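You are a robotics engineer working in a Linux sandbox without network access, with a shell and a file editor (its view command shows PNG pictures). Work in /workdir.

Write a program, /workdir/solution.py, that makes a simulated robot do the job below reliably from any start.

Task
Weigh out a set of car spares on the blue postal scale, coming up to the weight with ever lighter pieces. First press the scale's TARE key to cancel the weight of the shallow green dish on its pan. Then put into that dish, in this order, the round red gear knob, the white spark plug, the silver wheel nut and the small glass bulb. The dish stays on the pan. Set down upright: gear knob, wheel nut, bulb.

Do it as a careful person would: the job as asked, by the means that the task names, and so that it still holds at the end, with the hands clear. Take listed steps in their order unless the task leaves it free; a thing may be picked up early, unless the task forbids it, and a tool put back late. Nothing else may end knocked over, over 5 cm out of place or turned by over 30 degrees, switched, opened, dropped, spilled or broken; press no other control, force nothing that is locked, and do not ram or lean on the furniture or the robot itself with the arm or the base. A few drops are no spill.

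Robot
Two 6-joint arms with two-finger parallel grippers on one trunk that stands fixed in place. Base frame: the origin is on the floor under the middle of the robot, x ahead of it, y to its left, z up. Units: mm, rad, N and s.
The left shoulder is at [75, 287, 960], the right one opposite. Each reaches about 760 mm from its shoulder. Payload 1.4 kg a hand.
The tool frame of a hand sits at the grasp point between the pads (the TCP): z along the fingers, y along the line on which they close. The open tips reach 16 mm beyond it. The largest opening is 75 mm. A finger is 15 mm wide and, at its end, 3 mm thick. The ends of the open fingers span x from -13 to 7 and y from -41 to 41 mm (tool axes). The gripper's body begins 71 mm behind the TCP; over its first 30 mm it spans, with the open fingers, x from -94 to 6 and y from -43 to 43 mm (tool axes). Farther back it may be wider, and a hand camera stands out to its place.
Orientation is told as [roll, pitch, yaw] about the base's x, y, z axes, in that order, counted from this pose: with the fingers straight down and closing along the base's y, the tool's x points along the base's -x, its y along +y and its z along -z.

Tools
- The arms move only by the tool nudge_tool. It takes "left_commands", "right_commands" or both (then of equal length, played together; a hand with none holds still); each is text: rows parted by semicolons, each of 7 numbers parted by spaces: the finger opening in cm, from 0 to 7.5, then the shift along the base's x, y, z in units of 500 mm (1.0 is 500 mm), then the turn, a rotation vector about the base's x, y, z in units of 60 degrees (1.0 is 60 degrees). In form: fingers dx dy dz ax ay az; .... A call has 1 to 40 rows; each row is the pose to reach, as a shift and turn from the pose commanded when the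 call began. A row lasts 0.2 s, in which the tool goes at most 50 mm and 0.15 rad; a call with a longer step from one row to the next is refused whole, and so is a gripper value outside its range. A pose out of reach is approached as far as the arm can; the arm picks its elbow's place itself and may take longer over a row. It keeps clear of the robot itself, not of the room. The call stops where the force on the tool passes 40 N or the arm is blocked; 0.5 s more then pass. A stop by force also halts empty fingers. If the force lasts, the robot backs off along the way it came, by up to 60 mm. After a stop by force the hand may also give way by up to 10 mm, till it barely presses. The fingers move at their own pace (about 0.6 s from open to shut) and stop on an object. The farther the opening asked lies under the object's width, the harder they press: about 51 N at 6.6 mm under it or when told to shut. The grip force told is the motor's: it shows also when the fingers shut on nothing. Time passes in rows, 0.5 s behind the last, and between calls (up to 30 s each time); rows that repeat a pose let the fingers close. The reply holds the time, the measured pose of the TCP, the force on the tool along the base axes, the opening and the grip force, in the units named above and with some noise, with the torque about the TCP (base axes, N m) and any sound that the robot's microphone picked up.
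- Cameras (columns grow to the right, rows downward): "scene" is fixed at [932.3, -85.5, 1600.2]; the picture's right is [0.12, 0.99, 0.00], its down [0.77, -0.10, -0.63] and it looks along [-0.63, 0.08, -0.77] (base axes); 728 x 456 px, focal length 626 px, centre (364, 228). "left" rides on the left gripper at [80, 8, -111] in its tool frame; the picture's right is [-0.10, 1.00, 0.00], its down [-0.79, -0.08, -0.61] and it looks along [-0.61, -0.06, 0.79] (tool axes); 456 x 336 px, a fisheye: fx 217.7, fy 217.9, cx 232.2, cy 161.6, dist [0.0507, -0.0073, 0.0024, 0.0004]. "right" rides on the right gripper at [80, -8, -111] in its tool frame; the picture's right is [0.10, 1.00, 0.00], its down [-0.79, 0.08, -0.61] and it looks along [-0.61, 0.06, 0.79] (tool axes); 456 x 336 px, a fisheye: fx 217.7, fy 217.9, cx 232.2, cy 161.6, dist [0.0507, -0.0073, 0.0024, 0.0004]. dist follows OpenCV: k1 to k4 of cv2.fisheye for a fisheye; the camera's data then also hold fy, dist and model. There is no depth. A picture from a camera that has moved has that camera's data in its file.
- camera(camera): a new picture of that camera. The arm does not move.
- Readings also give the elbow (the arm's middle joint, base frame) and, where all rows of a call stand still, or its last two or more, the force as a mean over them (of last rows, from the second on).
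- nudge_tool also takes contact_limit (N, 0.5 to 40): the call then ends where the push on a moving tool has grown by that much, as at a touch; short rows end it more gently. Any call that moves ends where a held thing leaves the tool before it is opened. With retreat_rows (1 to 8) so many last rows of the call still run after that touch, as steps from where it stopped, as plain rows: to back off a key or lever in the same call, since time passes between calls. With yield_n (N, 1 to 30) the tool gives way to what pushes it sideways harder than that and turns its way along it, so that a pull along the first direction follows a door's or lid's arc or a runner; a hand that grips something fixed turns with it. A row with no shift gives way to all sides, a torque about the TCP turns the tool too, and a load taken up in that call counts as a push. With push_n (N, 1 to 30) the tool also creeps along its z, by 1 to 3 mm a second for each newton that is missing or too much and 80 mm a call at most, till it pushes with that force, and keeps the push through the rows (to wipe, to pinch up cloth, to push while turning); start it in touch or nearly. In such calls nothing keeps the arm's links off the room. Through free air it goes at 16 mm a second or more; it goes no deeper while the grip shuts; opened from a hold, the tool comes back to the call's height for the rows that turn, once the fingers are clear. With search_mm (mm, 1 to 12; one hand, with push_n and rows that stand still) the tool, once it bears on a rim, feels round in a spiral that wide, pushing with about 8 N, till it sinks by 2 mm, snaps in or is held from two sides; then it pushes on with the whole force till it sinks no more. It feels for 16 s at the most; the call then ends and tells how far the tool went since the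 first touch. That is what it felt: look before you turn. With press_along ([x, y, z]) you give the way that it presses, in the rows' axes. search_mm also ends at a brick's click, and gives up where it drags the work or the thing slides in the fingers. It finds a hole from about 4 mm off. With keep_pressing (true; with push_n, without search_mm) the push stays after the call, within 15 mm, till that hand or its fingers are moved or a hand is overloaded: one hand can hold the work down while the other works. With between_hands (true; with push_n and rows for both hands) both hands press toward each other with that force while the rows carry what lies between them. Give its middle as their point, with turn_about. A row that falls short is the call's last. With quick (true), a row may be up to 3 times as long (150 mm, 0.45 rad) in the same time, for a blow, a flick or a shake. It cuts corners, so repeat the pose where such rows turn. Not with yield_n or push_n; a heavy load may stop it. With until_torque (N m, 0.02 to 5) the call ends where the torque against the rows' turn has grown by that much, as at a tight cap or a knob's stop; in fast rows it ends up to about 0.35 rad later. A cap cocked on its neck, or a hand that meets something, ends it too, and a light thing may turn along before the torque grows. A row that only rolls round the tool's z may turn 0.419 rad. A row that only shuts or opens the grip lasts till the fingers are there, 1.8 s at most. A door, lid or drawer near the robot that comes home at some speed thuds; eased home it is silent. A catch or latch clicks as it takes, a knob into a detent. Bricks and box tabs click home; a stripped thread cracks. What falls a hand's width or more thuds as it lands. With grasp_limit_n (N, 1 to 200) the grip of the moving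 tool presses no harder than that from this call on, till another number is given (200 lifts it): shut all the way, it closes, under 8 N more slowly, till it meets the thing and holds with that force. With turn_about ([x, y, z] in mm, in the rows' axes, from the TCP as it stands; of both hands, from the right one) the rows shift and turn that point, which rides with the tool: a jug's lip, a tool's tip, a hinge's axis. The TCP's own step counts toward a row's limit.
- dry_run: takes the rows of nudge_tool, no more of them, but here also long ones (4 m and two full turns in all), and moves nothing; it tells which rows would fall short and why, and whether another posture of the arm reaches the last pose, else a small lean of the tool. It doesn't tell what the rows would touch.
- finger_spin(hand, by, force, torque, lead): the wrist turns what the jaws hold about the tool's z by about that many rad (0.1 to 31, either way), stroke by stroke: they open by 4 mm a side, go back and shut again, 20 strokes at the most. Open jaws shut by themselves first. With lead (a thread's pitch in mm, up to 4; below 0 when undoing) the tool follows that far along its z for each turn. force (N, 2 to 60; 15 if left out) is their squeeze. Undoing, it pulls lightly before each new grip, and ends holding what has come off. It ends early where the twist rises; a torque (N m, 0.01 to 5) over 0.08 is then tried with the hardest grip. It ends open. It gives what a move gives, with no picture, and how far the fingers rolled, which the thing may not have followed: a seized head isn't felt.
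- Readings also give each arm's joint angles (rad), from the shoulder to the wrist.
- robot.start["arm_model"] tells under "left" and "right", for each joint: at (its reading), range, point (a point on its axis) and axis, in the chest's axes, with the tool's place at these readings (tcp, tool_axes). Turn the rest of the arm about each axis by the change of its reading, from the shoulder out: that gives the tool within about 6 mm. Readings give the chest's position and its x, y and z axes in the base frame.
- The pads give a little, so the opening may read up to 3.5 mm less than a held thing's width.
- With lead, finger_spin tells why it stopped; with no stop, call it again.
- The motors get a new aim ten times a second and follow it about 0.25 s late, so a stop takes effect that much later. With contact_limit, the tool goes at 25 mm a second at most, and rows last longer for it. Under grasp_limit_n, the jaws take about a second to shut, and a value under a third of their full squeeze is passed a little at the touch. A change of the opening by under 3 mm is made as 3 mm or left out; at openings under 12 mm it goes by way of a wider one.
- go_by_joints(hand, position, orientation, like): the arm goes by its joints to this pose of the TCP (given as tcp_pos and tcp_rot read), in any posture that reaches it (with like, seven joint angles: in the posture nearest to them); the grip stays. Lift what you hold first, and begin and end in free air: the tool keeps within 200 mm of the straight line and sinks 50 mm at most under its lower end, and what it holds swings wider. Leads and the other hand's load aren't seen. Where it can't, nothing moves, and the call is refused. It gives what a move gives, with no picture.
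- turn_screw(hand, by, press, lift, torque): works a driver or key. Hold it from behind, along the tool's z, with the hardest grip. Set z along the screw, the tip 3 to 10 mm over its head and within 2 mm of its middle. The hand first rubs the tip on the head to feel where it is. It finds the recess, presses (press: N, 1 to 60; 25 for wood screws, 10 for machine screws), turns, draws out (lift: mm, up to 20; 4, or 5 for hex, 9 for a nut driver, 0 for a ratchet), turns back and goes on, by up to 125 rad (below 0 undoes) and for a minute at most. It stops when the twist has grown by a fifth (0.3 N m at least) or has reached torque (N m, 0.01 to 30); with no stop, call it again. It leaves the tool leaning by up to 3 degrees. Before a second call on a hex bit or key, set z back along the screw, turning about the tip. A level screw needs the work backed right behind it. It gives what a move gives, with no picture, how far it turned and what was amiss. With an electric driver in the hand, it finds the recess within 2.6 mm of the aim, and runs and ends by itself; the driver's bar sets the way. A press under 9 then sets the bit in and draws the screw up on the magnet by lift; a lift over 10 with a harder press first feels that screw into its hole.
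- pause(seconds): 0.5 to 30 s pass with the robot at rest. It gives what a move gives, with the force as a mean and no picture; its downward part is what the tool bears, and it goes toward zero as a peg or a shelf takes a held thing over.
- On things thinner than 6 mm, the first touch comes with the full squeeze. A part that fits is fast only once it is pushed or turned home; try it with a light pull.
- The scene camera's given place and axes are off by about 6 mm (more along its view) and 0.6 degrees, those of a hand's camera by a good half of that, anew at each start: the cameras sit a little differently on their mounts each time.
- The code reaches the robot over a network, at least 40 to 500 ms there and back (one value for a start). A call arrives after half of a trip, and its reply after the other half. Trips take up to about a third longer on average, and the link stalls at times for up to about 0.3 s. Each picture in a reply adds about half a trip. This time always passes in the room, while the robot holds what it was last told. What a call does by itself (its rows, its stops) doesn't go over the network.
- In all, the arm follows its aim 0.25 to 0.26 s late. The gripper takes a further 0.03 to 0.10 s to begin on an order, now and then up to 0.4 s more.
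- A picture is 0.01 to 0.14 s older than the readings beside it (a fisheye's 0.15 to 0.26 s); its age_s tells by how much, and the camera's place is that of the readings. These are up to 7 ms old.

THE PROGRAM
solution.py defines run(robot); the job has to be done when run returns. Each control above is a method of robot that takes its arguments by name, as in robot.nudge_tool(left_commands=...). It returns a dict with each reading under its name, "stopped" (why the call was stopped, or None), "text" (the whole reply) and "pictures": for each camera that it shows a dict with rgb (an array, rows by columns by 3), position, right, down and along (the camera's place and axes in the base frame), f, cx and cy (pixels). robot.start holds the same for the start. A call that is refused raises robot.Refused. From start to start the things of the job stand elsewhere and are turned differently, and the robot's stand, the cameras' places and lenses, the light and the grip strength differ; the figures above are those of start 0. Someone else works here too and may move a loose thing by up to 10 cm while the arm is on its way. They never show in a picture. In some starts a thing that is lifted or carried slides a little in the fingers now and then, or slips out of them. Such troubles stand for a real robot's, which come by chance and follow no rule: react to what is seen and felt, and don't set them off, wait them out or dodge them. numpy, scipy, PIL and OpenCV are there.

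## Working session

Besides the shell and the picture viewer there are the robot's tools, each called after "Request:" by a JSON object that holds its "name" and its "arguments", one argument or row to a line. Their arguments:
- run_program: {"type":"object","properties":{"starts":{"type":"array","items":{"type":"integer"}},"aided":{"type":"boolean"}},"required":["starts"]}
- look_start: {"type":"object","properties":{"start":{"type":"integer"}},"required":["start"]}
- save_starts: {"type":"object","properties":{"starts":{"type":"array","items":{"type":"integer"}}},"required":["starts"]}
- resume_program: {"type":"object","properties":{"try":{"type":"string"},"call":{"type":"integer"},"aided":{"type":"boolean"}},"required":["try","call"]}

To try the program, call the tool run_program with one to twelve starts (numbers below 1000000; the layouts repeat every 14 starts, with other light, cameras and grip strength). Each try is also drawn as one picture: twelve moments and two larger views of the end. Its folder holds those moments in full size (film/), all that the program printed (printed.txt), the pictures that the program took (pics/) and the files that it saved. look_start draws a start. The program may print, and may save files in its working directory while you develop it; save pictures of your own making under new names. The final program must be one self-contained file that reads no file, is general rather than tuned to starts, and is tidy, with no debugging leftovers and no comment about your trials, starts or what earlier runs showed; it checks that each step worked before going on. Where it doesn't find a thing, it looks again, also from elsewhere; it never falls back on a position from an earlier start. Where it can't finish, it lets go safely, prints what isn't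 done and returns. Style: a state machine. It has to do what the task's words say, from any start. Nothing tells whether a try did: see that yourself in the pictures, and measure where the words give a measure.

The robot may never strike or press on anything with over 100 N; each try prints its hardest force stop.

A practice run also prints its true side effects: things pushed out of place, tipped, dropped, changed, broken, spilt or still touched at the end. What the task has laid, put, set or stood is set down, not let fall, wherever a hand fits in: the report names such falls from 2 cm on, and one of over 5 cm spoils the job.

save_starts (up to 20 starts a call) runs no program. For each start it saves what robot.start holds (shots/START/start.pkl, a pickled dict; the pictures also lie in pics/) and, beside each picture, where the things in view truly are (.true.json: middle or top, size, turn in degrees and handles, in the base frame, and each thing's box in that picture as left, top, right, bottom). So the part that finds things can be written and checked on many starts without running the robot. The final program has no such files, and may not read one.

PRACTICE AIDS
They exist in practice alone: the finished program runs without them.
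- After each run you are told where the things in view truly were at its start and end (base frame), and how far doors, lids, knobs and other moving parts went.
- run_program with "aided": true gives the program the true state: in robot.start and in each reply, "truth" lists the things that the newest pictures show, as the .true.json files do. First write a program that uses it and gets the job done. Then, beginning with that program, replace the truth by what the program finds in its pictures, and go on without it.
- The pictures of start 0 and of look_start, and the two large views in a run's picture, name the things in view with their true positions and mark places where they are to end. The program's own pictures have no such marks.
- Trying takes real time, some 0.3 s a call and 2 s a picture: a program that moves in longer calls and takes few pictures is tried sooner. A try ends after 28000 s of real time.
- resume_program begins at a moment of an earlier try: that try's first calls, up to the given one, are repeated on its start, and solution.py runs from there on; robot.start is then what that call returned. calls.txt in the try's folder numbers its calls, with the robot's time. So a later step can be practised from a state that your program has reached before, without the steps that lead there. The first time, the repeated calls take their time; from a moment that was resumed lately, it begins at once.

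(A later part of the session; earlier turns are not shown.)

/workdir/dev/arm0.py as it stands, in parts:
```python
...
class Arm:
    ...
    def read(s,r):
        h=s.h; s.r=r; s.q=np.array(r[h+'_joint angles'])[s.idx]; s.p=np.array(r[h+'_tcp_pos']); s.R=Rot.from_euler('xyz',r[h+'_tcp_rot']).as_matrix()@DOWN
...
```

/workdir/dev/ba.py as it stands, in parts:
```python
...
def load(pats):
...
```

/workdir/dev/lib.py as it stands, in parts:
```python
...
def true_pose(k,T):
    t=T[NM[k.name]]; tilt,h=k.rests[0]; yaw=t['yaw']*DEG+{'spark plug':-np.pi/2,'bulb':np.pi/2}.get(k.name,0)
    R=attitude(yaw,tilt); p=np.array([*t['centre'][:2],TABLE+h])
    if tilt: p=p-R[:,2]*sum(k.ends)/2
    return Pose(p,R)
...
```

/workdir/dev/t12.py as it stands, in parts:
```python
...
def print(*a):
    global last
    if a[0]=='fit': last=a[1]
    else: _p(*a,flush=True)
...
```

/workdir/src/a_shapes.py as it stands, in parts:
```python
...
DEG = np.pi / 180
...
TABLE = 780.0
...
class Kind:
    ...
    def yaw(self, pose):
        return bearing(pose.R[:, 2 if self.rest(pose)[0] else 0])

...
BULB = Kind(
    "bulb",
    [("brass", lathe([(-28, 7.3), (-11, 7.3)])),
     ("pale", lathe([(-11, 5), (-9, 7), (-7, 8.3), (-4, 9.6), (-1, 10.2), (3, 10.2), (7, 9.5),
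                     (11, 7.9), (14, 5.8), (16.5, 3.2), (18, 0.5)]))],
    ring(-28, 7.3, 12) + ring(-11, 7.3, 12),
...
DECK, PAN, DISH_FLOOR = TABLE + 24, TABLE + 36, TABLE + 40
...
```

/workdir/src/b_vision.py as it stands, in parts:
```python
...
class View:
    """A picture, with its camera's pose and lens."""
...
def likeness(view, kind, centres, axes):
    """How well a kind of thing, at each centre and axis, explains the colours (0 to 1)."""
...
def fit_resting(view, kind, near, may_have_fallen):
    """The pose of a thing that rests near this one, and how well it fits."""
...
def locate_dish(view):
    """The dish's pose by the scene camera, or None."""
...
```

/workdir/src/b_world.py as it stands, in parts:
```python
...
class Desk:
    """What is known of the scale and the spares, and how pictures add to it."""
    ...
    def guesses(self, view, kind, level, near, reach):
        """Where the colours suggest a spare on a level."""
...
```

```bash
cd /workdir && cat src/d_plan.py; cat dev/hook.py dev/drop.py
```

```text
# ---------------------------------------------------------------- keeping clear

UNFIT = 100.0       # a plan that costs this much is not to be carried out
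TRUNK = (Pose(np.array([78.0, 0.0, 855.0]), np.eye(3)), (135, 443, 52))


def box_gap(spheres, boxes):
    """The least gap between each set of spheres and boxes given as (pose, half sizes)."""
    gap = np.full(spheres.shape[:-2], 99.0)
    for pose, half in boxes:
        x, y, z = np.moveaxis(np.abs(pose.local(spheres[..., :3])) - half, -1, 0)
        distance = (np.sqrt(sum(np.maximum(beyond, 0) ** 2 for beyond in (x, y, z)))
                    + np.minimum(np.maximum(np.maximum(x, y), z), 0))
        gap = np.minimum(gap, (distance - spheres[..., 3]).min(-1))
    return gap


def sphere_gap(spheres, bodies):
    """The least gap between each set of spheres and the spheres of these bodies."""
    others = np.vstack([*bodies, np.zeros(4)])
    distance = (cdist(others[:, :3], spheres[..., :3].reshape(-1, 3)) - others[:, 3:]).min(0)
    return (distance.reshape(spheres.shape[:-1]) - spheres[..., 3]).min(-1)


def bottom(spheres):
    return (spheres[..., 2] - spheres[..., 3]).min(-1)


def carried(spheres, p, R):
    """Spheres that are given in the tool's frame, for each of many poses of the tool."""
    centres = spheres[:, :3] @ R.transpose(0, 2, 1) + p[:, None]
    return np.concatenate([centres, np.broadcast_to(spheres[:, 3:], (*centres.shape[:2], 1))], -1)


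def swept(spheres, arm, q):
    """Likewise, all along the swing down to each of these joint vectors."""
    return np.concatenate([carried(spheres, *arm.forward(arm.swung(q, height))[:2])
                           for height in (54, 36, 18, 0)], 1)


def crowding(gap):
    return (np.maximum(15 - gap, 0) / 5) ** 3 + UNFIT * (gap < 1)


def strain(room):
    return (np.maximum(0.5 - room, 0) / 0.16) ** 3 + UNFIT * (room < 0.09)


class Surroundings:
    """What a hand has to keep clear of."""

    def __init__(self, desk, without=None):
        def box(centre, half):
            return Pose(desk.dish.place(centre), desk.dish.R), half

        self.bodies = [kind.spheres(pose) + [0, 0, 0, kind.berth]
                       for kind, pose in desk.things.items() if kind is not without]
        self.scale = ([box((-28, 0, -31), (113, 86, 18)), box((0, 0, -31), (86, 101, 27))]
                      + [box((x, 0, -1), (3, 60, 9)) for x in (-82, 82)]
                      + [box((0, y, -1), (85, 3, 9)) for y in (-57, 57)])
        self.back_of_desk = [box((430, 0, -1), (300, 900, 45))]

    def gap(self, spheres, level):
        """The gaps to what stands higher than a level."""
        boxes = [(pose, half) for pose, half in self.scale if pose.p[2] + half[2] > level + 4]
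        return np.minimum(box_gap(spheres, boxes), sphere_gap(spheres, self.bodies))

    def room(self, spheres, margin):
        """The room that a hand on its way has, beyond this margin."""
        return np.min([self.gap(spheres, TABLE) - margin, bottom(spheres) - TABLE - margin,
                       box_gap(spheres, [TRUNK]) - 4, box_gap(spheres, self.back_of_desk)], 0)

    def hand_cost(self, spheres, level):
        """What speaks against working here, with the fingertips near this level."""
        body = spheres[:, -len(HAND_BODY):]
        gap = np.min([self.gap(spheres, level), box_gap(body, [TRUNK]), bottom(body) - level], 0)
        return crowding(gap) + 6 * ramp(box_gap(spheres, self.back_of_desk), 10, -40)


def hover(arm, pose, shift, spheres, surroundings):
    """A pose that is in reach and in the clear, shifted from another as nearly as wanted."""
    out, up = grid(np.arange(-60, 46, 15), np.arange(-30, 61, 15))
    changes = np.c_[out, 0 * out, up] @ attitude(arm.outward(pose.p)).T
    p, R = pose.p + shift + changes, np.tile(pose.R, (len(changes), 1, 1))
    lack = np.maximum(-surroundings.room(carried(spheres, p, R), 22), 0)
    costs = norm(changes) + 5 * lack + 1000 * (arm.inverse(p, R)[1] < 0.07)
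    return Pose(p[costs.argmin()], pose.R)


def swing_start(arm, pose, spheres, surroundings):
    """The lowest pose, on the swing down to this one, that is well in the clear."""
    p, R, _ = arm.forward(arm.swung(arm.joints_for(pose), np.arange(42, 103, 5.0)[:, None]))
    lowest = np.minimum(surroundings.room(carried(spheres, p, R), 20), 0).argmax()
    return Pose(p[lowest], R[lowest])


def route(arm, goal, spheres, surroundings, margin):
    """Joint waypoints to the goal, raised at the shoulder wherever something is in the way."""
    line = np.linspace(arm.q, arm.joints_for(goal), 15)
    rise = np.array([0, 1, 0, -1, 0, 0]) / arm.forward(line)[2][:, 2, 1:2]
    lifts, steps = np.arange(0, 200, 8.0), np.arange(len(line))
    q = np.clip(line[:, None] + lifts[:, None] * rise[:, None], arm.low + 0.02, arm.high - 0.02)
    room = surroundings.room(carried(spheres, *arm.forward(q.reshape(-1, 6))[:2]), margin)
    room = np.minimum.accumulate(room.reshape(len(line), -1)[:, ::-1], 1)[:, ::-1]
    wanted = np.minimum(0, np.minimum(room[0, 0] + 7 * steps, room[-1, 0] + 7 * steps[::-1]))
    needed = np.minimum((room < wanted[:, None]).sum(1), len(lifts) - 1)
    needed = np.max(needed - 2 * np.maximum(np.abs(steps - steps[:, None]) - 1, 0), 1)
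    return [*q[steps, needed][0 if needed[0] else 1:], *[line[-1]] * int(needed[-1] > 0)]


# ---------------------------------------------------------------- planning

@dataclass(eq=False)
class Grip:
    """A way of holding a thing."""
    arm: Arm
    opening: float
    held: Pose        # the thing's pose in the hand
    cost: float

    def hand(self, thing):
        return thing.times(self.held.inverse())


@dataclass(eq=False)
class Setting:
    """A way of setting a gripped thing down."""
    grip: Grip
    hand: Pose
    level: float
    opening: float
    cost: float = 0.0
    spot: int = 0
    body: np.ndarray = None       # the spheres of the thing, once it rests
    spheres: np.ndarray = None    # those of thing and hand, all the way down

    def outcome(self):
        """The spot at which this leaves the thing and, if that lies, the way it points."""
        axis = self.hand.R @ self.grip.held.R[:, 2]
        return self.spot, None if axis[2] > 0.8 else round(bearing(axis) / (15 * DEG)) % 24


def tip_depth(R, opening):
    """How far the fingertips reach below the TCP."""
    tips = np.vstack([finger_points(0, side) for side in (-1, 1)])
    return np.max(-R[..., 2, :] @ tips.T, -1) + np.abs(R[..., 2, 1]) * opening / 2


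def all_grips(arm, kind, thing, plays, twists, rolls):
    """Grips on a thing, with so much play (mm) between the open fingers, and turned so (degrees).

    The thing lies as deep between the pads as the level under it allows, and off their middle
    by as much as lets both fingers pass it on their slanting way down.
    """
    tilt, height = kind.rest(thing)
    play, twist, lean, roll = grid(plays, twists, np.arange(-5, 7) * 7.5, rolls if tilt else [0])
    opening = kind.width + play + 2 * (kind is KNOB)
    R = tool_axes(kind.yaw(thing) + twist * DEG, lean * DEG, roll * DEG)
    x = -1.5 + 3.2 * lean * DEG
    z = (tip_depth(R, opening) + 3 * (kind is KNOB) + x * R[:, 2, 0] - height) / -R[:, 2, 2]
    slant = arm.swing_direction(thing.p) @ R
    y = (kind is not KNOB) * (25 - z) / 2 * slant[:, 1] / np.maximum(-slant[:, 2], 0.2)
    places = np.where(z[:, None] > 1, np.c_[x, y, z], [-4, 0, 1])
    axes = R.transpose(0, 2, 1) @ thing.R
    on_corners = (kind is NUT and not tilt) * (1 + np.cos(6 * twist * DEG))
    costs = (((15 - play / 2 + np.abs(y)) / 4.5) ** 3 + np.abs((lean - 8) / 17) ** 3
             + (roll / 7) ** 2 + 3 * on_corners + np.maximum(z - 9, 0) ** 2)
    square = np.abs(axes[:, 1, 2]) < (0.5 if kind is KNOB else 0.01)
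    return [Grip(arm, opening[k], Pose(places[k], axes[k]), costs[k])
            for k in np.flatnonzero(square & (z < 14))]


def attitudes_for(kind, held, tilt):
    """Axes of a hand with no heading that give the held thing about this tilt, and their costs."""
    lean, roll = grid(np.arange(-38, 49), np.arange(-30, 31, 2))
    R = tool_axes(0.0, lean * DEG, roll * DEG)
    errors = np.abs(tilt_of(R @ held.R[:, 2]) - tilt) / ((20 if kind is NUT else 11) * DEG)
    costs = 13 * errors ** 2 + (roll / 15) ** 2
    best = costs.argmin()
    fit = (roll == roll[best]) & ((lean - lean[best]) % 8 == 0) & (errors < 1)
    return R[fit], costs[fit]


def find_settings(kind, grip, tilt, spots, surroundings):
    """Ways of setting the gripped thing down, with this tilt, at these spots."""
    arm, held, opening = grip.arm, grip.held, kind.width + 14
    attitudes, costs = attitudes_for(kind, held, tilt)
    spot, pick, twist = grid(np.arange(len(spots)), np.arange(len(costs)), np.arange(-7, 8))
    if not len(spot):
        return []
    level = round(spots[0, 2])
    R = attitude((np.round(arm.outward(spots[spot]) / (15 * DEG)) + twist) * 15 * DEG) @ attitudes[pick]
    p = spots[spot] - R @ held.p
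    p[:, 2] = level + np.maximum(tip_depth(R, opening), np.max(-R[:, 2] @ held.place(kind.points).T, 1))
    body = carried(kind.spheres(held), p, R)
    costs = (grip.cost + costs[pick] + (twist / 4) ** 2
             + crowding(surroundings.gap(body, level) + (3 if level > TABLE else -20)))
    q, room = arm.inverse(p, R, costs < UNFIT)
    costs += strain(room)
    kept = np.argsort(costs)[:min(500, np.sum(costs < UNFIT))]
    if not len(kept):
        return []
    spheres = swept(np.vstack([kind.spheres(held), hand_spheres(opening)]), arm, q[kept])
    costs[kept] += surroundings.hand_cost(spheres, level)
    return [Setting(grip, Pose(p[k], R[k]), level, opening, costs[k], spot[k],
                    body[k] + [0, 0, 0, kind.berth], sweep)
            for k, sweep in zip(kept, spheres) if costs[k] < UNFIT]


def cheapest(options, group_of, each):
    """The cheapest few options of each group, as one list a group."""
    groups = {}
    for option in sorted(options, key=lambda option: option.cost):
        groups.setdefault(group_of(option), []).append(option)
    return [group[:each] for group in groups.values()]


def arrange(choices):
    """The setting for the first thing that also leaves the best room for those that follow.

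    For each thing, in order, choices holds its settings, in one list for each spot.
    """
    plans = [(0.0, [])]
    for by_spot in filter(None, choices):
        settings = [setting for group in by_spot for setting in group]
        bounds = np.cumsum([0] + [len(group) for group in by_spot])
        spheres = np.array([setting.spheres for setting in settings])
        own, crowded, longer = np.array([setting.cost for setting in settings]), {}, []
        for cost, plan in plans:
            for earlier in plan:
                if earlier not in crowded:
                    crowded[earlier] = crowding(sphere_gap(spheres, [earlier.body]))
            costs = cost + own + sum(crowded[earlier] for earlier in plan)
            best = [a + costs[a:b].argmin() for a, b in zip(bounds, bounds[1:])]
            best = sorted(best, key=costs.__getitem__)[:6 if plan else None]
            longer += [(costs[k], plan + [settings[k]]) for k in best]
        plans = sorted(longer, key=lambda entry: entry[0])[:120]
    return plans[0][1][0]


class Planner:
    """Chooses arms, grips and places."""

    def __init__(self, desk, arms):
        self.desk, self.arms = desk, arms
        self.failed = []        # the poses of the hand in grips that went wrong
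        self.blocked = []       # the places at which the held spare could not be set down

    def key_press(self):
        """The arm and the axes of its hand for pressing the TARE key, or None."""
        key, options = self.desk.dish.place(TARE_KEY), []
        twist, lean = grid(np.arange(-45, 46, 15) * DEG, np.arange(10, 41, 5) * DEG)
        for arm in self.arms:
            R = tool_axes(arm.outward(key) + twist, lean)
            p = key - R @ FINGERTIP
            costs = (Surroundings(self.desk).hand_cost(carried(hand_spheres(0), p, R), PAN)
                     + strain(arm.inverse(p + 30 * UP, R)[1]) + twist ** 2 + (lean / 0.35) ** 2)
            options += zip(costs, [arm] * len(R), R)
        cost, arm, R = min(options, key=lambda option: option[0])
        return (arm, R) if cost < UNFIT else None

    def grips(self, kind):
        """The grips that can be had on a spare: the best for each way it may lie in each hand."""
        thing, surroundings, found = self.desk.things[kind], Surroundings(self.desk, kind), []
        for arm in self.arms:
            grips = all_grips(arm, kind, thing, (30, 21, 13), range(0, 360, 15), range(-21, 22, 7))
            hands = [grip.hand(thing) for grip in grips]
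            p, R = np.array([hand.p for hand in hands]), np.array([hand.R for hand in hands])
            q, room = arm.inverse(p, R)
            costs = strain(room) + 0.4 * q[:, 5] ** 2 + [grip.cost for grip in grips]
            for failed in self.failed:
                costs += 4 * (norm(p - failed.p) < 20) * (norm(turn_vector(R @ failed.R.T)) < 0.2)
            for opening in {grip.opening for grip in grips}:
                alike = np.array([grip.opening == opening for grip in grips]) & (costs < UNFIT)
                if alike.any():
                    costs[alike] += surroundings.hand_cost(
                        swept(hand_spheres(opening), arm, q[alike]), self.desk.level_at(thing.p))
            found += [replace(grip, cost=cost) for grip, cost in zip(grips, costs) if cost < UNFIT]
        groups = cheapest(found, lambda grip: (grip.arm, *np.round(10 * grip.held.R[:, 2])), 1)
        return [group[0] for group in groups]

    def unblocked(self, spots):
        return np.array([spot for spot in spots
                         if all(norm((spot - place)[:2]) > 20 for place in self.blocked)])

    def into_dish(self, kind, grips):
        """The best few settings with these grips, in one list for each spot of the dish."""
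        x, y = grid(np.arange(-55, 56, 11), np.arange(-30, 31, 10))
        spots = self.unblocked(self.desk.dish.place(np.c_[x, y, 0 * x]))
        surroundings = Surroundings(self.desk, kind)
        return cheapest([setting for grip in grips for setting in find_settings(
            kind, grip, kind.rests[0][0], spots, surroundings)], lambda setting: setting.spot, 5)

    def by_way_of_table(self, kind, grips):
        """Settings on the table from which new grips lead into the dish, with their whole costs."""
        settings = partial(find_settings, kind, spots=self.unblocked(self.desk.bare),
                           surroundings=Surroundings(self.desk, kind))
        for tilt, _ in kind.rests:
            firsts, onward = [setting for grip in grips[:40] for setting in settings(grip, tilt)], {}
            for arm in self.arms if firsts else ():
                ahead = Pose(arm.pivots[0] + [450, 0, 0], attitude(0.0, tilt))
                for grip in all_grips(arm, kind, ahead, [30], (0, 180) if tilt else [30], [0]):
                    last = self.into_dish(kind, [replace(grip, cost=0.0)])
                    # What has tipped beyond the level takes more than one grip to right.
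                    rest = last[0][0].cost if last else 25 * tilt if tilt > 95 * DEG else UNFIT
                    for second in settings(grip, tilt) if rest < UNFIT else ():
                        onward[second.outcome()] = min(onward.get(second.outcome(), UNFIT),
                                                       second.cost + rest)
            yield from (replace(first, cost=first.cost + onward[first.outcome()] + 10)
                        for first in firsts if first.outcome() in onward)

    def choose(self, kind, grips, later):
        """The best setting with one of these grips, mindful of the spares to follow, or None."""
        direct = self.into_dish(kind, grips)
        if not direct or direct[0][0].cost > grips[0].cost + 20:
            detour = min(self.by_way_of_table(kind, grips) if grips else (),
                         key=lambda setting: setting.cost, default=None)
            if not direct or detour and detour.cost < direct[0][0].cost:
                return detour
        return arrange([direct] + [self.into_dish(other, self.grips(other)[:6]) for other in later
                                   if other in self.desk.things])


# ======== DEV HOOK
import pickle as _pk, traceback as _tb, time as _tm
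import builtins as _bi
_txt=open('trace.txt','w')
def _pr(*a): _bi.print(*a,file=_txt,flush=True)
def print(*a):
    _pr(*a)
    if len(a)==1: _bi.print(*a)
class _Spy:
    def __init__(s,r): s.r=r; s.start=r.start; s.Refused=r.Refused; s.log=[('start',{},r.start)]; s.job=None; s.t=0
    def __getattr__(s,n):
        def f(**kw):
            r=getattr(s.r,n)(**kw); s.log.append((n,kw,r)); s.t=r.get('t',s.t)
            if n=='nudge_tool':
                ex=[l for l in r['text'].split('\n') if any(w in l for w in ('sound','reach','click','thud','heard'))]
                if r['stopped'] or ex: _pr(f'   {[e[:100] for e in ex] or str()}')
            return r
        return f
_fo=fit_outline
def fit_outline(*a,**k):
    global _share
    r=_fo(*a,**k); _share=r[2]; return r
_fix=Arm.fix
def _fix2(self,view,known,*a):
    res=_fix(self,view,known,*a); S=self.robot
    S.log.append(('fix',dict(side=self.side,ok=res is not None,share=_share,pose=((res or known).p,(res or known).R),cam=(view.pose.p,view.pose.R),hand=(self.pose.p,self.pose.R),offset=self.offset,twist=turn_vector(self.twist),sd=np.sqrt(np.diag(self.doubt)),kind=S.job.kind and S.job.kind.name,dish=known is S.job.desk.dish),None)); S.nfix=getattr(S,'nfix',0)
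    return res
def _ang(R):
    h=bearing(R[:,1])-np.pi/2; z=attitude(h).T@R[:,2]
    return f"h{wrap(h)/DEG:.0f} l{np.arctan2(z[0],-z[2])/DEG:.0f}"+(f" r{np.arcsin(R[2,1])/DEG:.0f}" if abs(R[2,1])>.02 else '')
def _wrap(name):
    f=getattr(Job,name)
    def g(self):
        S=self.robot; _pr(f'[{sum(l[0] in ("nudge_tool","camera","pause") for l in S.log)}] t={S.t:.0f} {name} {self.kind.name if self.kind else ""}')
        S.log.append(('state',dict(name=name,kind=self.kind and self.kind.name),None))
        r=f(self)
        if (name=='plan' and r.__name__=='approach') or name=='aim':
            s=self.setting; _pr(f'    {s.grip.arm.side[0]} '+(f'{_ang(self.grip_pose().R)} o{s.grip.opening:.0f} {self.desk.things[self.kind].p.round()}' if name=='plan' else '')+f'>{_ang(s.hand.R)} c{s.grip.cost:.0f}/{s.cost:.0f} at {self.desk.dish.local(s.hand.place(s.grip.held.p)).round()}')
        S.log.append(('things',{k.name:(p.p,p.R) for k,p in self.desk.things.items()},None))
        return r
    g.__name__=name; setattr(Job,name,g)
def run(robot):
    Arm.fix=_fix2
    for n in STATES:
        if hasattr(Job,n) and not hasattr(getattr(Job,n),'_w'): _wrap(n); getattr(Job,n)._w=1
    S=_Spy(robot)
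    try:
        S.job=Job(S); S.job.run()
    except Exception: _tb.print_exc()
    finally: _pk.dump(S.log,open('log.pkl','wb'))
STATES='survey seek tare plan approach descend close aim carry set_down inspect recover review finish'.split()
# ---- emulated slips, to exercise the recovery
_get=_Spy.__getattr__
def _get2(s,n):
    f=_get(s,n)
    if n!='nudge_tool': return f
    def g(**kw):
        d=s.__dict__
        if 'rng' not in d:
            d['rng']=np.random.default_rng(int(s.start['pictures']['scene']['rgb'].sum())); d['left']={k.name:int(d['rng'].integers(3,12 if k is KNOB else 17)) for k in SPARES}
        st=[l[1] for l in s.log if l[0]=='state'][-1]
        if st['name']!='carry' or st['kind'] not in d['left']: return f(**kw)
        key=next(k for k in kw if 'commands' in k); rows=[r.split() for r in kw[key].split(';')]; k=d['left'][st['kind']]
        if k>len(rows): d['left'][st['kind']]-=len(rows); return f(**kw)
        del d['left'][st['kind']]; rows=rows[:k]+[list(rows[min(k,len(rows)-1)])]
        for r in rows[-2:]: r[0]='%.2f'%((s.job.arm.width+9)/10)
        f(**{key:';'.join(' '.join(r) for r in rows)})
        r=dict(f(**{key:'0 0 0 0 0 0 0;0 0 0 0 0 0 0'})); r['stopped']='test drop at z %.0f'%r[key[:-9]+'_tcp_pos'][2]; return r
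    return g
_Spy.__getattr__=_get2
```

```bash
cd /workdir && python3 dev/belief.py '020*start30' bulb | head -40; cat dev/lib.py; cat dev/belief.py; ls runs/020_start30 runs/020_start30/pics | head -70
```

```text
15 tare - true [-18 143 -30] y25 t0
41 inspect - true [-19 143 -30] y25 t0
71 survey [68 -7 11] y-67 t90 true [-19 143 -30] y25 t0
import sys,pickle,json,time,glob,os
exec(''.join(open(f).read() for f in sorted(glob.glob('/workdir/src/[a-e]_*.py'))))
from PIL import Image
np.set_printoptions(suppress=True,linewidth=200,precision=1)
NM={'gear knob':'gear knob','spark plug':'spark plug','wheel nut':'wheel nut','bulb':'tail lamp bulb'}
def tr(n):
    d=json.load(open(f'shots/{n}/pics/000_scene.true.json'))
    d=d if isinstance(d,list) else d['things']
    return {t['name']:t for t in d if 'centre' in t}
def true_pose(k,T):
    t=T[NM[k.name]]; tilt,h=k.rests[0]; yaw=t['yaw']*DEG+{'spark plug':-np.pi/2,'bulb':np.pi/2}.get(k.name,0)
    R=attitude(yaw,tilt); p=np.array([*t['centre'][:2],TABLE+h])
    if tilt: p=p-R[:,2]*sum(k.ends)/2
    return Pose(p,R)
def true_dish(T): return Pose(np.array([*T['coin dish']['centre'][:2],DISH_FLOOR]),attitude(T['coin dish']['yaw']*DEG))
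def overlay(v,pieces,pose,half,out=300,img=None,cam=None,label='',at=None):
    cam=cam or v.pose
    c=v.project(pose.p if at is None else at,cam); z=out/(2*half)
    M=np.array([[z,0,out/2-z*c[0]],[0,z,out/2-z*c[1]]])
    im=cv2.warpAffine((v.rgb if img is None else np.dstack([img*255]*3)).astype(np.uint8),M,(out,out),flags=cv2.INTER_CUBIC)
    if pieces:
        P,N,K=outline(v,cam,pieces,pose); uv=v.project(pose.place(P),cam)
        s,cl=find_edges(v,uv,N,np.array([c for c,_ in pieces])[K],1.5)
        for (a,b),ss,cc in zip(uv@M[:,:2].T+M[:,2],s,cl):
            if 1<=a<out-1 and 1<=b<out-1: im[int(b):int(b)+2,int(a):int(a)+2]=(0,255,255) if cc>.5 and abs(ss)<1 else (255,0,255)
    cv2.putText(im,label,(2,12),0,0.42,(0,0,0),3);cv2.putText(im,label,(2,12),0,0.42,(255,255,0),1)
    return im
def sheet(ims,cols,f='pics/m.png'):
    ims=list(ims); ims+=[0*ims[0]]*(-len(ims)%cols)
    Image.fromarray(np.vstack([np.hstack(ims[i:i+cols]) for i in range(0,len(ims),cols)])).save(f)
class Fake:
    def __init__(s,st): s.start=st; s.pic=None
    def camera(s,camera): return s.pic
def replay(run):
    """yield (n,state,kind,arm,view,truth,fixes) for each hand picture, with the estimate that the run had after it"""
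    log=pickle.load(open(run+'/log.pkl','rb')); F=Fake(log[0][2]); arms={s:Arm(F,s) for s in('left','right')}; n=0; st={'name':'','kind':''}
    for i,(name,kw,r) in enumerate(log):
        if name in('nudge_tool','camera','pause'): n+=1
        if name=='state': st=kw
        if name=='nudge_tool': [a.take(r) for a in arms.values()]
        if name=='camera' and kw['camera']!='scene':
            a=arms[kw['camera']]; fx=[]
            for l in log[i+1:]:
                if l[0]!='fix': break
                fx.append(l[1])
            if fx: a.offset,a.twist=fx[-1]['offset'],turn(fx[-1]['twist'])
            F.pic=r
            yield n,st['name'],st['kind'],a,a.look(),{t['name']:t for t in r.get('truth',[]) if 'centre' in t},fx
import builtins
def cached(pat='*'):
    for f in sorted(sum((glob.glob(f'cache/{p}.pkl') for p in pat.split(',')),[])):
        yield from pickle.load(open(f,'rb'))
def view_of(c):
    v=View(c['pic']); v.pose=Pose(*c['cam']); v.free=c['free'].astype(np.float32); return v
def pic_at(run,n):
    log=pickle.load(open(glob.glob('runs/'+run)[0]+'/log.pkl','rb')); _,kw,r=[l for l in log if l[0] in('nudge_tool','camera','pause')][n-1]
    return View(r['pictures'][kw['camera']]),{t['name']:t for t in r.get('truth',[]) if 'centre' in t}
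def creased(v,kind,pose,half,out=300,at=None,label=''):
    im=overlay(v,None,pose,half,out,at=at,label=label); c=v.project(pose.p if at is None else at); z=out/(2*half)
    s,e,*faces=dashes(kind.creases); shown=np.any(np.sum((pose.local(v.pose.p)-s)*faces,-1)>0,0)
    for a,b in (v.project(pose.place(((s+e)/2)[shown]))-c)*z+out/2:
        if 1<=a<out-1 and 1<=b<out-1: im[int(b):int(b)+2,int(a):int(a)+2]=(0,255,255)
    return im
"""belief.py run kind [lo hi]: believed and true place, in the dish's frame"""
exec(open('dev/lib.py').read())
run=glob.glob('runs/'+sys.argv[1])[0]; kind=[k for k in SPARES if sys.argv[2] in k.name][0]; lo,hi=map(int,sys.argv[3:5]) if len(sys.argv)>3 else (0,9999)
n=0; last=None; dish=None; t=None; D=None
for nm,kw,r in pickle.load(open(run+'/log.pkl','rb')):
    if nm in('nudge_tool','camera','pause'): n+=1
    if nm in('camera','start'):
        T={t['name']:t for t in r.get('truth',[]) if 'centre' in t}; t=T.get(NM[kind.name],t)
        if 'coin dish' in T: D=true_dish(T)
    if nm=='state': st=kw['name']
    if nm=='fix' and kw['dish']: dish=Pose(*kw['pose'])
    if nm=='things' and dish:
        b=kw.get(kind.name); s='-'
        if b: P=Pose(*b); s=f"{dish.local(P.place([0,0,sum(kind.ends)/2])).round().astype(int)} y{kind.yaw(P)/DEG:.0f} t{tilt_of(P.R[:,2])/DEG:.0f}"
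        if t: s+=f" true {D.local(t['centre']).round().astype(int)} y{t['yaw']:.0f} t{t['tilt']}"
        if s!=last and lo<=n<=hi: print(n,st,s)
        last=s
runs/020_start30:
calls.txt
film
film.png
log.pkl
pics
printed.txt
solution.py
trace.txt

runs/020_start30/pics:
000_left.json
000_left.png
000_right.json
000_right.png
000_scene.json
000_scene.png
001_scene.json
001_scene.png
005_right.json
005_right.png
008_right.json
008_right.png
011_right.json
011_right.png
019_right.json
019_right.png
022_right.json
022_right.png
026_right.json
026_right.png
031_right.json
031_right.png
038_right.json
038_right.png
041_right.json
041_right.png
054_right.json
054_right.png
057_scene.json
057_scene.png
060_right.json
060_right.png
064_right.json
064_right.png
070_right.json
070_right.png
076_right.json
076_right.png
079_right.json
079_right.png
089_right.json
089_right.png
092_scene.json
092_scene.png
095_left.json
095_left.png
097_left.json
097_left.png
101_left.json
101_left.png
107_left.json
107_left.png
113_left.json
113_left.png
118_left.json
118_left.png
120_left.json
120_left.png
129_left.json
```

```bash
cd /workdir && sed -n 130,215p src/b_vision.py; python3 - <<'E'
from PIL import Image
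a=Image.open('runs/020_start30/pics/001_scene.png').crop((150,180,600,400)).resize((1350,660),Image.BICUBIC)
b=Image.open('runs/020_start30/pics/092_scene.png').crop((150,180,600,400)).resize((1350,660),Image.BICUBIC)
m=Image.new('RGB',(1350,1320)); m.paste(a,(0,0)); m.paste(b,(0,660)); m.save('pics/m.png')
E
```

```text
    clear = view.look_up("ground", np.array(outside), 0.75)
    return (0.7 * np.mean(inside, 0) + 0.3 * np.min(inside, 0)) * clear.mean(0) ** 2


def search(view, kind, level, allowed):
    """The few likeliest poses, by colour, of a thing that rests on a level."""
    if kind is KNOB:
        return search_knob(view, level, allowed)
    tilt, height = kind.rests[0]
    z_key, _, colour = min(kind.probes, key=lambda probe: abs(probe[0] - (kind is NUT) * 14))
    step = 1 if view.fisheye is None else 2
    pixels = np.argwhere((view.maps[colour] * view.free)[::step, ::step] > 0.5)[:, ::-1] * step
    spots = view.on_level(pixels, level + height + z_key * np.cos(tilt))
    spots = spots[allowed(spots)]
    spots = spots[np.unique((spots[:, :2] // 3) @ [4096, 1], return_index=True)[1]]
    round_about = spots[:, None] + 26 * attitude(np.arange(8) * np.pi / 4)[:, :, 0]
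    spots = spots[view.look_up("ground", round_about, 0.5).mean(1) > 0.3]
    if not len(spots):
        return []
    index, yaws = grid(np.arange(len(spots)), np.arange(0, 360 if tilt else 1, 10) * DEG)
    axes = attitude(yaws, tilt)[:, :, 2]
    centres = spots[index] - z_key * axes
    scores, found = likeness(view, kind, centres, axes), []
    least = max(0.15, 0.6 * scores.max())
    while scores.max() > least and len(found) < 3:
        top = scores.argmax()
        nearby = (norm(centres - centres[top]) < 18) & (axes @ axes[top] > 0.5)
        alike = ramp(scores / scores[top], 0.85, 1) * nearby
        found.append(Pose(alike @ centres / alike.sum(), attitude(bearing(alike @ axes), tilt)))
        scores[nearby] = 0
    return found


def search_knob(view, level, allowed):
    """The likely places of the knob's ball: red patches of a size that suits this level."""
    red = cv2.morphologyEx((view.maps["red"] > 0.3).astype(np.uint8), cv2.MORPH_OPEN,
                           np.ones((3, 3), np.uint8))
    found = []
    for contour in cv2.findContours(red, cv2.RETR_EXTERNAL, cv2.CHAIN_APPROX_NONE)[0]:
        if len(contour) > 30:
            patch = cv2.drawContours(np.zeros_like(red), [contour], 0, 1, cv2.FILLED)
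            depth = cv2.distanceTransform(patch, cv2.DIST_L2, 5)
            pixel = np.argwhere(depth > 0.7 * depth.max()).mean(0)[::-1]
            distance = view.focal[0] * np.sqrt(1500 / patch.sum())
            ball = view.pose.p + view.rays(pixel) * distance
            resting = view.on_level(pixel, level + 27)
            if abs(ball[2] - resting[2]) < 14 + 0.16 * distance and allowed(resting):
                found.append(Pose(ball if view.fisheye else resting, np.eye(3)))
    return found


def search_dish(view, allowed):
    """A first guess of the dish's pose: the green patch that is most like its rim."""
    green = cv2.morphologyEx((view.maps["green"] > 0.5).astype(np.uint8), cv2.MORPH_OPEN,
                             np.ones((5, 5), np.uint8))
    best, least = None, 60.0
    for contour in cv2.findContours(green, cv2.RETR_EXTERNAL, cv2.CHAIN_APPROX_NONE)[0]:
        rim = view.on_level(contour[:, 0], DISH_FLOOR + 5)[:, :2].astype(np.float32)
        centre, size, angle = cv2.minAreaRect(rim)
        middle = np.array([*centre, DISH_FLOOR])
        misfit = abs(max(size) - 172) + abs(min(size) - 122)
        if misfit < least and allowed(middle):
            yaw = (angle + 90 * (size[1] > size[0])) * DEG
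            yaw += np.pi * (abs(wrap(yaw - bearing(middle))) > np.pi / 2)
            best, least = Pose(middle, attitude(yaw)), misfit
    return best


# ---------------------------------------------------------------- fitting outlines

def outline(view, camera, pieces, pose):
    """Points on a body's outline (in its own frame), their outward pixel normals and pieces."""
    middle = unit(np.vstack([pose.place(p) for _, p in pieces]).mean(0) - camera.p)
    facing = Pose(camera.p, attitude(bearing(middle), np.arccos(middle[2])))

    def flatten(points):
        seen = facing.local(pose.place(points))
        return (300 * seen[:, :2] / np.maximum(seen[:, 2:], 1)).astype(np.float32)

    loops = [p[cv2.convexHull(flatten(p), returnPoints=False)[:, 0]] for _, p in pieces]
    hulls = [flatten(loop) for loop in loops]
    found = []
    for k, loop in enumerate(loops):
        loop = np.vstack([loop, loop[:1]])
        pixels = view.project(pose.place(loop), camera)
        run = np.r_[0, np.cumsum(norm(np.diff(pixels, axis=0)) + 1e-6)]
```

View /workdir/pics/m.png

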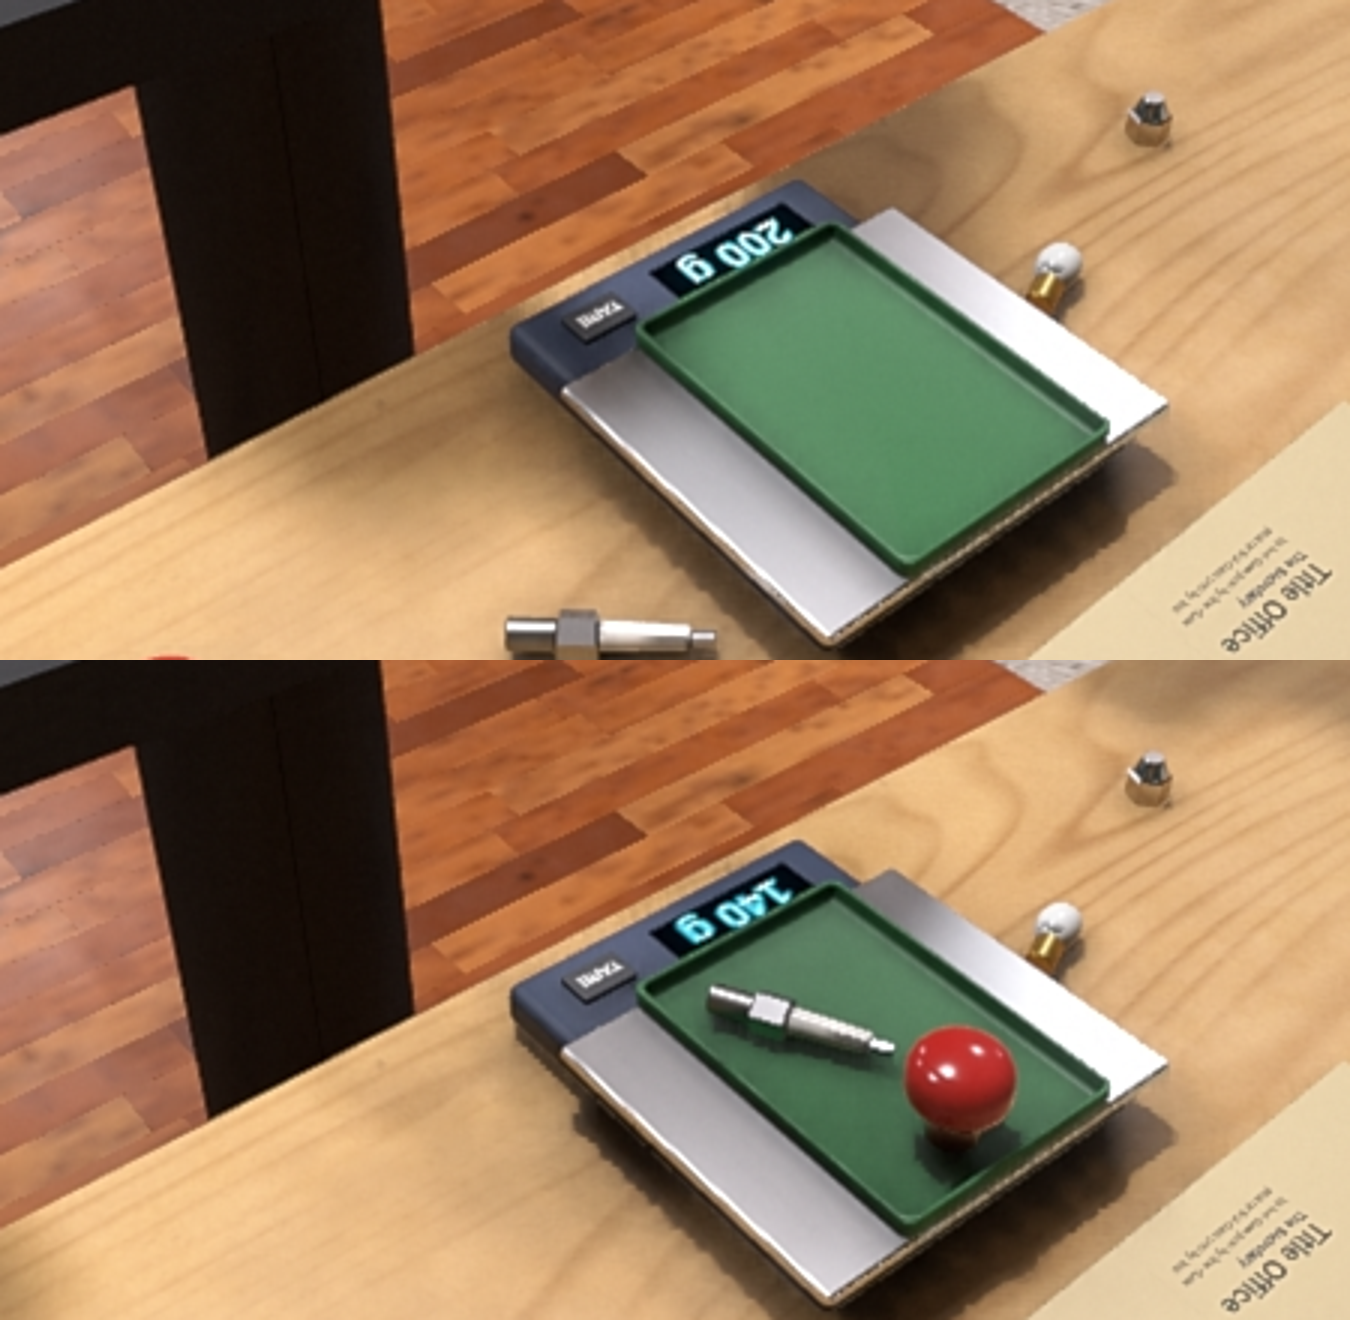

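```bash
cd /workdir && cat > dev/t13.py <<'E'
exec(open('dev/lib.py').read())
for n in (1,57,92):
    log=pickle.load(open('runs/020_start30/log.pkl','rb'))
    sc=[l for l in log if l[0]=='camera' and l[1]['camera']=='scene']
for _,kw,r in sc:
    v=View(r['pictures']['scene']); T={t['name']:t for t in r['truth'] if 'centre' in t}
    d=Desk(); d.dish=locate_dish(v)
    tp=true_pose(BULB,T); print('true',tp.p,BULB.yaw(tp)/DEG)
    for lv in (TABLE,DISH_FLOOR):
        for g in d.guesses(v,BULB,lv,None,None):
            s,score=fit_resting(v,BULB,g,False)
            print(lv,g.p,round(BULB.yaw(g)/DEG),'like',likeness(v,BULB,g.p[None],g.R[None,:,2]).round(2)[0],'fit',s.p,round(BULB.yaw(s)/DEG),round(score,2))
E
OMP_NUM_THREADS=1 python3 dev/t13.py; python3 dev/rep.py '020*' | cut -c1-220 | head -60
```

```text
true [564.9 142.5 790.5] 115.0
780.0 [714.6 457.3 790.5] 173 like 0.48 fit [697.1 530.7 742.8] -163 0.28
780.0 [713.  461.3 790.5] -114 like 0.46 fit [714.6 462.1 790.9] -106 0.33
780.0 [715.9 451.2 790.5] -136 like 0.45 fit [710.9 480.9 776.4] -135 0.34
820.0 [513.6  30.  830.5] 140 like 0.3 fit [478.5  76.3 776.6] 123 0.2
820.0 [677.2  38.7 830.5] 75 like 0.25 fit [703.1  -1.3 880.7] 89 0.3
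820.0 [542.2  35.  830.5] 108 like 0.23 fit [503.6  82.4 782.5] 112 0.26
true [564.9 142.5 790.5] 115.0
780.0 [714.7 457.2 790.5] 173 like 0.47 fit [718.6 466.1 786.5] -163 0.27
780.0 [713.  461.3 790.5] -114 like 0.46 fit [714.4 462.2 791.2] -104 0.33
780.0 [715.8 451.2 790.5] -136 like 0.45 fit [711.3 479.3 777.5] -136 0.34
820.0 [514.1  27.7 830.5] 140 like 0.34 fit [468.1  66.4 779.8] 157 0.22
820.0 [542.2  35.5 830.5] 106 like 0.23 fit [494.   93.2 770.5] 108 0.24
820.0 [678.   38.6 830.5] 78 like 0.24 fit [703.4  -1.5 880.9] 88 0.31
true [564.9 142.5 790.5] 115.0
780.0 [714.6 457.3 790.5] 173 like 0.47 fit [718.5 466.2 786.5] -163 0.27
780.0 [713.  461.3 790.5] -114 like 0.46 fit [714.4 462.2 791.2] -106 0.33
780.0 [715.9 451.2 790.5] -136 like 0.45 fit [710.9 480.9 776.4] -135 0.34
820.0 [513.2  29.4 830.5] 140 like 0.37 fit [467.4  67.6 778.9] 158 0.22
820.0 [589.  -36.1 830.5] 30 like 0.28 fit [540.5   2.7 766.5] 17 0.42
820.0 [582.  -38.9 830.5] -150 like 0.28 fit [589.3 -35.5 827.6] -160 0.28
true [564.9 142.5 790.5] 115.0
780.0 [714.7 457.2 790.5] 173 like 0.47 fit [718.6 466.1 786.5] -163 0.27
780.0 [713.  461.3 790.5] -114 like 0.46 fit [714.4 462.2 791.2] -106 0.33
780.0 [715.9 451.2 790.5] -136 like 0.45 fit [710.9 480.9 776.4] -135 0.34
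820.0 [553.7   0.9 830.5] 165 like 0.35 fit [550.7  -1.4 831.1] 149 0.35
820.0 [556.9  -0.2 830.5] -148 like 0.34 fit [569.6 -12.7 847.4] -164 0.3
820.0 [550.3  -2.1 830.5] 72 like 0.32 fit [572.6 -24.9 857.8] 69 0.29
020_start23 [59 -9]t0 [-18 -32]t0 [10 17]t0 [-35  15]t0 minfit 0.5 mindish 0.63 plans 6 grips 4 Done.
020_start24 [46 11]t0 [-45   3]t0 [-6 19]t0 [  5 -26]t0 minfit 0.43 mindish 0.7 plans 7 grips 4 Done.
  44-47 descend/plug: plug [ 414 -235  789   50    0] d[-23  86]
020_start25 [-49  -7]t0 [ 25 -29]t0 [64 18]t0 [19 20]t0 minfit 0.5 mindish 0.74 plans 8 grips 4 Done.
  42-45 descend/plug: plug [ 589 -127  789   49    0] d[-18  63]
020_start26 [-34  28]t0 [21 11]t0 [-45 -20]t0 [ 48 -16]t0 minfit 0.48 mindish 0.8 plans 5 grips 4 Done.
020_start27 [-41 -24]t0 [45  3]t0 [-42  26]t0 [-7 22]t0 minfit 0.51 mindish 0.49 plans 6 grips 4 Done.
020_start28 [53  1]t0 [-16  30]t0 [-52 -18]t0 [ -3 -23]t0 minfit 0.46 mindish 0.75 plans 6 grips 4 Done.
  22-24 descend/knob: plug [ 513 -385  789 -171    0] d[-11 -52]
  24-28 set_down/knob: plug [ 508 -404  789 -171    0] d[ -5 -19]
020_start29 [48 15]t0 [-22 -29]t0 [ 1 22]t0 [-37  12]t0 minfit 0.46 mindish 0.79 plans 6 grips 4 Done.
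020_start30 [57 -6]t0 [-21 -19]t0 [-44  17]t0 [-19 143]t0 minfit 0.4 mindish 0.75 plans 6 grips 3 Done.
020_start31 [-43 -22]t0 [35 -4]t0 [-51  28]t0 [-3 18]t0 minfit 0.55 mindish 0.75 plans 6 grips 4 Done.
020_start32 [ 46 -18]t0 [-58   5]t0 [-19 -21]t0 [ 0 18]t0 minfit 0.5 mindish 0.62 plans 7 grips 4 Done.
  15-17 approach/knob: knob [ 572 -287  804  -88    0] d[50  2]
020_start33 [  3 -24]t0 [-20  34]t0 [-54 -14]t0 [49 23]t0 minfit 0.52 mindish 0.36 plans 6 grips 4 Done.
020_start34 [-32 -26]t0 [ 38 -11]t0 [-46  31]t0 [ 6 22]t0 minfit 0.46 mindish 0.71 plans 6 grips 4 Done.
```

Request:
{"name": "save_starts", "arguments": {
  "starts": [100,101,102,103,104,105,106,107,108,109,110,111,112,113,114,115,116,117,118,119]
}}

```text
shots/100: start.pkl, pics/000_scene.true.json, pics/000_right.true.json, pics/000_left.true.json
shots/101: start.pkl, pics/000_scene.true.json, pics/000_right.true.json, pics/000_left.true.json
shots/102: start.pkl, pics/000_scene.true.json, pics/000_right.true.json, pics/000_left.true.json
shots/103: start.pkl, pics/000_scene.true.json, pics/000_right.true.json, pics/000_left.true.json
shots/104: start.pkl, pics/000_scene.true.json, pics/000_right.true.json, pics/000_left.true.json
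shots/105: start.pkl, pics/000_scene.true.json, pics/000_right.true.json, pics/000_left.true.json
shots/106: start.pkl, pics/000_scene.true.json, pics/000_right.true.json, pics/000_left.true.json
shots/107: start.pkl, pics/000_scene.true.json, pics/000_right.true.json, pics/000_left.true.json
shots/108: start.pkl, pics/000_scene.true.json, pics/000_right.true.json, pics/000_left.true.json
shots/109: start.pkl, pics/000_scene.true.json, pics/000_right.true.json, pics/000_left.true.json
shots/110: start.pkl, pics/000_scene.true.json, pics/000_right.true.json, pics/000_left.true.json
shots/111: start.pkl, pics/000_scene.true.json, pics/000_right.true.json, pics/000_left.true.json
shots/112: start.pkl, pics/000_scene.true.json, pics/000_right.true.json, pics/000_left.true.json
shots/113: start.pkl, pics/000_scene.true.json, pics/000_right.true.json, pics/000_left.true.json
shots/114: start.pkl, pics/000_scene.true.json, pics/000_right.true.json, pics/000_left.true.json
shots/115: start.pkl, pics/000_scene.true.json, pics/000_right.true.json, pics/000_left.true.json
shots/116: start.pkl, pics/000_scene.true.json, pics/000_right.true.json, pics/000_left.true.json
shots/117: start.pkl, pics/000_scene.true.json, pics/000_right.true.json, pics/000_left.true.json
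shots/118: start.pkl, pics/000_scene.true.json, pics/000_right.true.json, pics/000_left.true.json
shots/119: start.pkl, pics/000_scene.true.json, pics/000_right.true.json, pics/000_left.true.json
```

Request:
{"name": "save_starts", "arguments": {
  "starts": [120,121,122,123,124,125,126,127,128,129,130,131,132,133,134,135,136,137,138,139]
}}

```text
shots/120: start.pkl, pics/000_scene.true.json, pics/000_right.true.json, pics/000_left.true.json
shots/121: start.pkl, pics/000_scene.true.json, pics/000_right.true.json, pics/000_left.true.json
shots/122: start.pkl, pics/000_scene.true.json, pics/000_right.true.json, pics/000_left.true.json
shots/123: start.pkl, pics/000_scene.true.json, pics/000_right.true.json, pics/000_left.true.json
shots/124: start.pkl, pics/000_scene.true.json, pics/000_right.true.json, pics/000_left.true.json
shots/125: start.pkl, pics/000_scene.true.json, pics/000_right.true.json, pics/000_left.true.json
shots/126: start.pkl, pics/000_scene.true.json, pics/000_right.true.json, pics/000_left.true.json
shots/127: start.pkl, pics/000_scene.true.json, pics/000_right.true.json, pics/000_left.true.json
shots/128: start.pkl, pics/000_scene.true.json, pics/000_right.true.json, pics/000_left.true.json
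shots/129: start.pkl, pics/000_scene.true.json, pics/000_right.true.json, pics/000_left.true.json
shots/130: start.pkl, pics/000_scene.true.json, pics/000_right.true.json, pics/000_left.true.json
shots/131: start.pkl, pics/000_scene.true.json, pics/000_right.true.json, pics/000_left.true.json
shots/132: start.pkl, pics/000_scene.true.json, pics/000_right.true.json, pics/000_left.true.json
shots/133: start.pkl, pics/000_scene.true.json, pics/000_right.true.json, pics/000_left.true.json
shots/134: start.pkl, pics/000_scene.true.json, pics/000_right.true.json, pics/000_left.true.json
shots/135: start.pkl, pics/000_scene.true.json, pics/000_right.true.json, pics/000_left.true.json
shots/136: start.pkl, pics/000_scene.true.json, pics/000_right.true.json, pics/000_left.true.json
shots/137: start.pkl, pics/000_scene.true.json, pics/000_right.true.json, pics/000_left.true.json
shots/138: start.pkl, pics/000_scene.true.json, pics/000_right.true.json, pics/000_left.true.json
shots/139: start.pkl, pics/000_scene.true.json, pics/000_right.true.json, pics/000_left.true.json
```

```bash
cd /workdir && cat dev/t12.py dev/ed.py; ls shots | tr '\n' ' '; df -h . | tail -1
```

```text
"""scene search after each drop"""
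exec(open('dev/lib.py').read())
_p=print
def print(*a):
    global last
    if a[0]=='fit': last=a[1]
    else: _p(*a,flush=True)
K={k.name:k for k in SPARES}
for run in sorted(sum((glob.glob('runs/'+a) for a in sys.argv[1:]),[])):
    log=pickle.load(open(run+'/log.pkl','rb')); prev=None; n=0; drop=None; st=''; old={}
    for nm,kw,r in log:
        if nm in('nudge_tool','camera','pause'): n+=1
        if nm=='state':
            if kw['name']=='recover' and st=='carry': drop=kw['kind']
            if kw['name']=='aim': drop=None
            st=kw['name']
        if nm=='things': things=kw; old.update(kw)
        if nm=='camera' and kw['camera']=='scene':
            v=View(r['pictures']['scene']); T={t['name']:t for t in r['truth'] if 'centre' in t}; t=drop and T.get(NM[drop])
            if t and drop!='gear knob' and t['centre'][2]<850:
                D=Desk(); k=K[drop]; D.taken={k:(Pose(*old[drop]),prev)}; D.upset={k}; D.things={K[a]:Pose(*b) for a,b in things.items()}; t0=time.time(); F=D.find; sc={}
                def find(view,kind):
                    r=F(view,kind); sc[kind]=last; return r
                D.find=find; D.survey(v); P=D.things.get(k); tp=true_dish({t['name']:t for t in log[0][2]['truth'] if 'centre' in t}).local(t['centre'])
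                print(run[5:],n,drop[-4:],tp.round(),t['yaw'],t['tilt'],'->',sc[k],P and 'err %.0f y%.0f t%.0f'%(norm(D.dish.local(P.place([0,0,sum(k.ends)/2]))-tp),k.yaw(P)/DEG,tilt_of(P.R[:,2])/DEG),'%.0fs'%(time.time()-t0))
            prev=v; drop=None
def sub(f,a,b):
    f={'A':'src/a_shapes.py','V':'src/b_vision.py','W':'src/b_world.py','C':'src/c_arm.py','P':'src/d_plan.py','J':'src/e_job.py','H':'dev/hook.py'}.get(f,f)
    s=open(f).read(); assert s.count(a)==1,(f,s.count(a),a); open(f,'w').write(s.replace(a,b))
0 1 10 100 101 102 103 104 105 106 107 108 109 11 110 111 112 113 114 115 116 117 118 119 12 120 121 122 123 124 125 126 127 128 129 13 130 131 132 133 134 135 136 137 138 139 14 15 16 17 18 19 2 3 4 5 6 7 8 9 /dev/vda        252G  5.0G   77G   7% /
```

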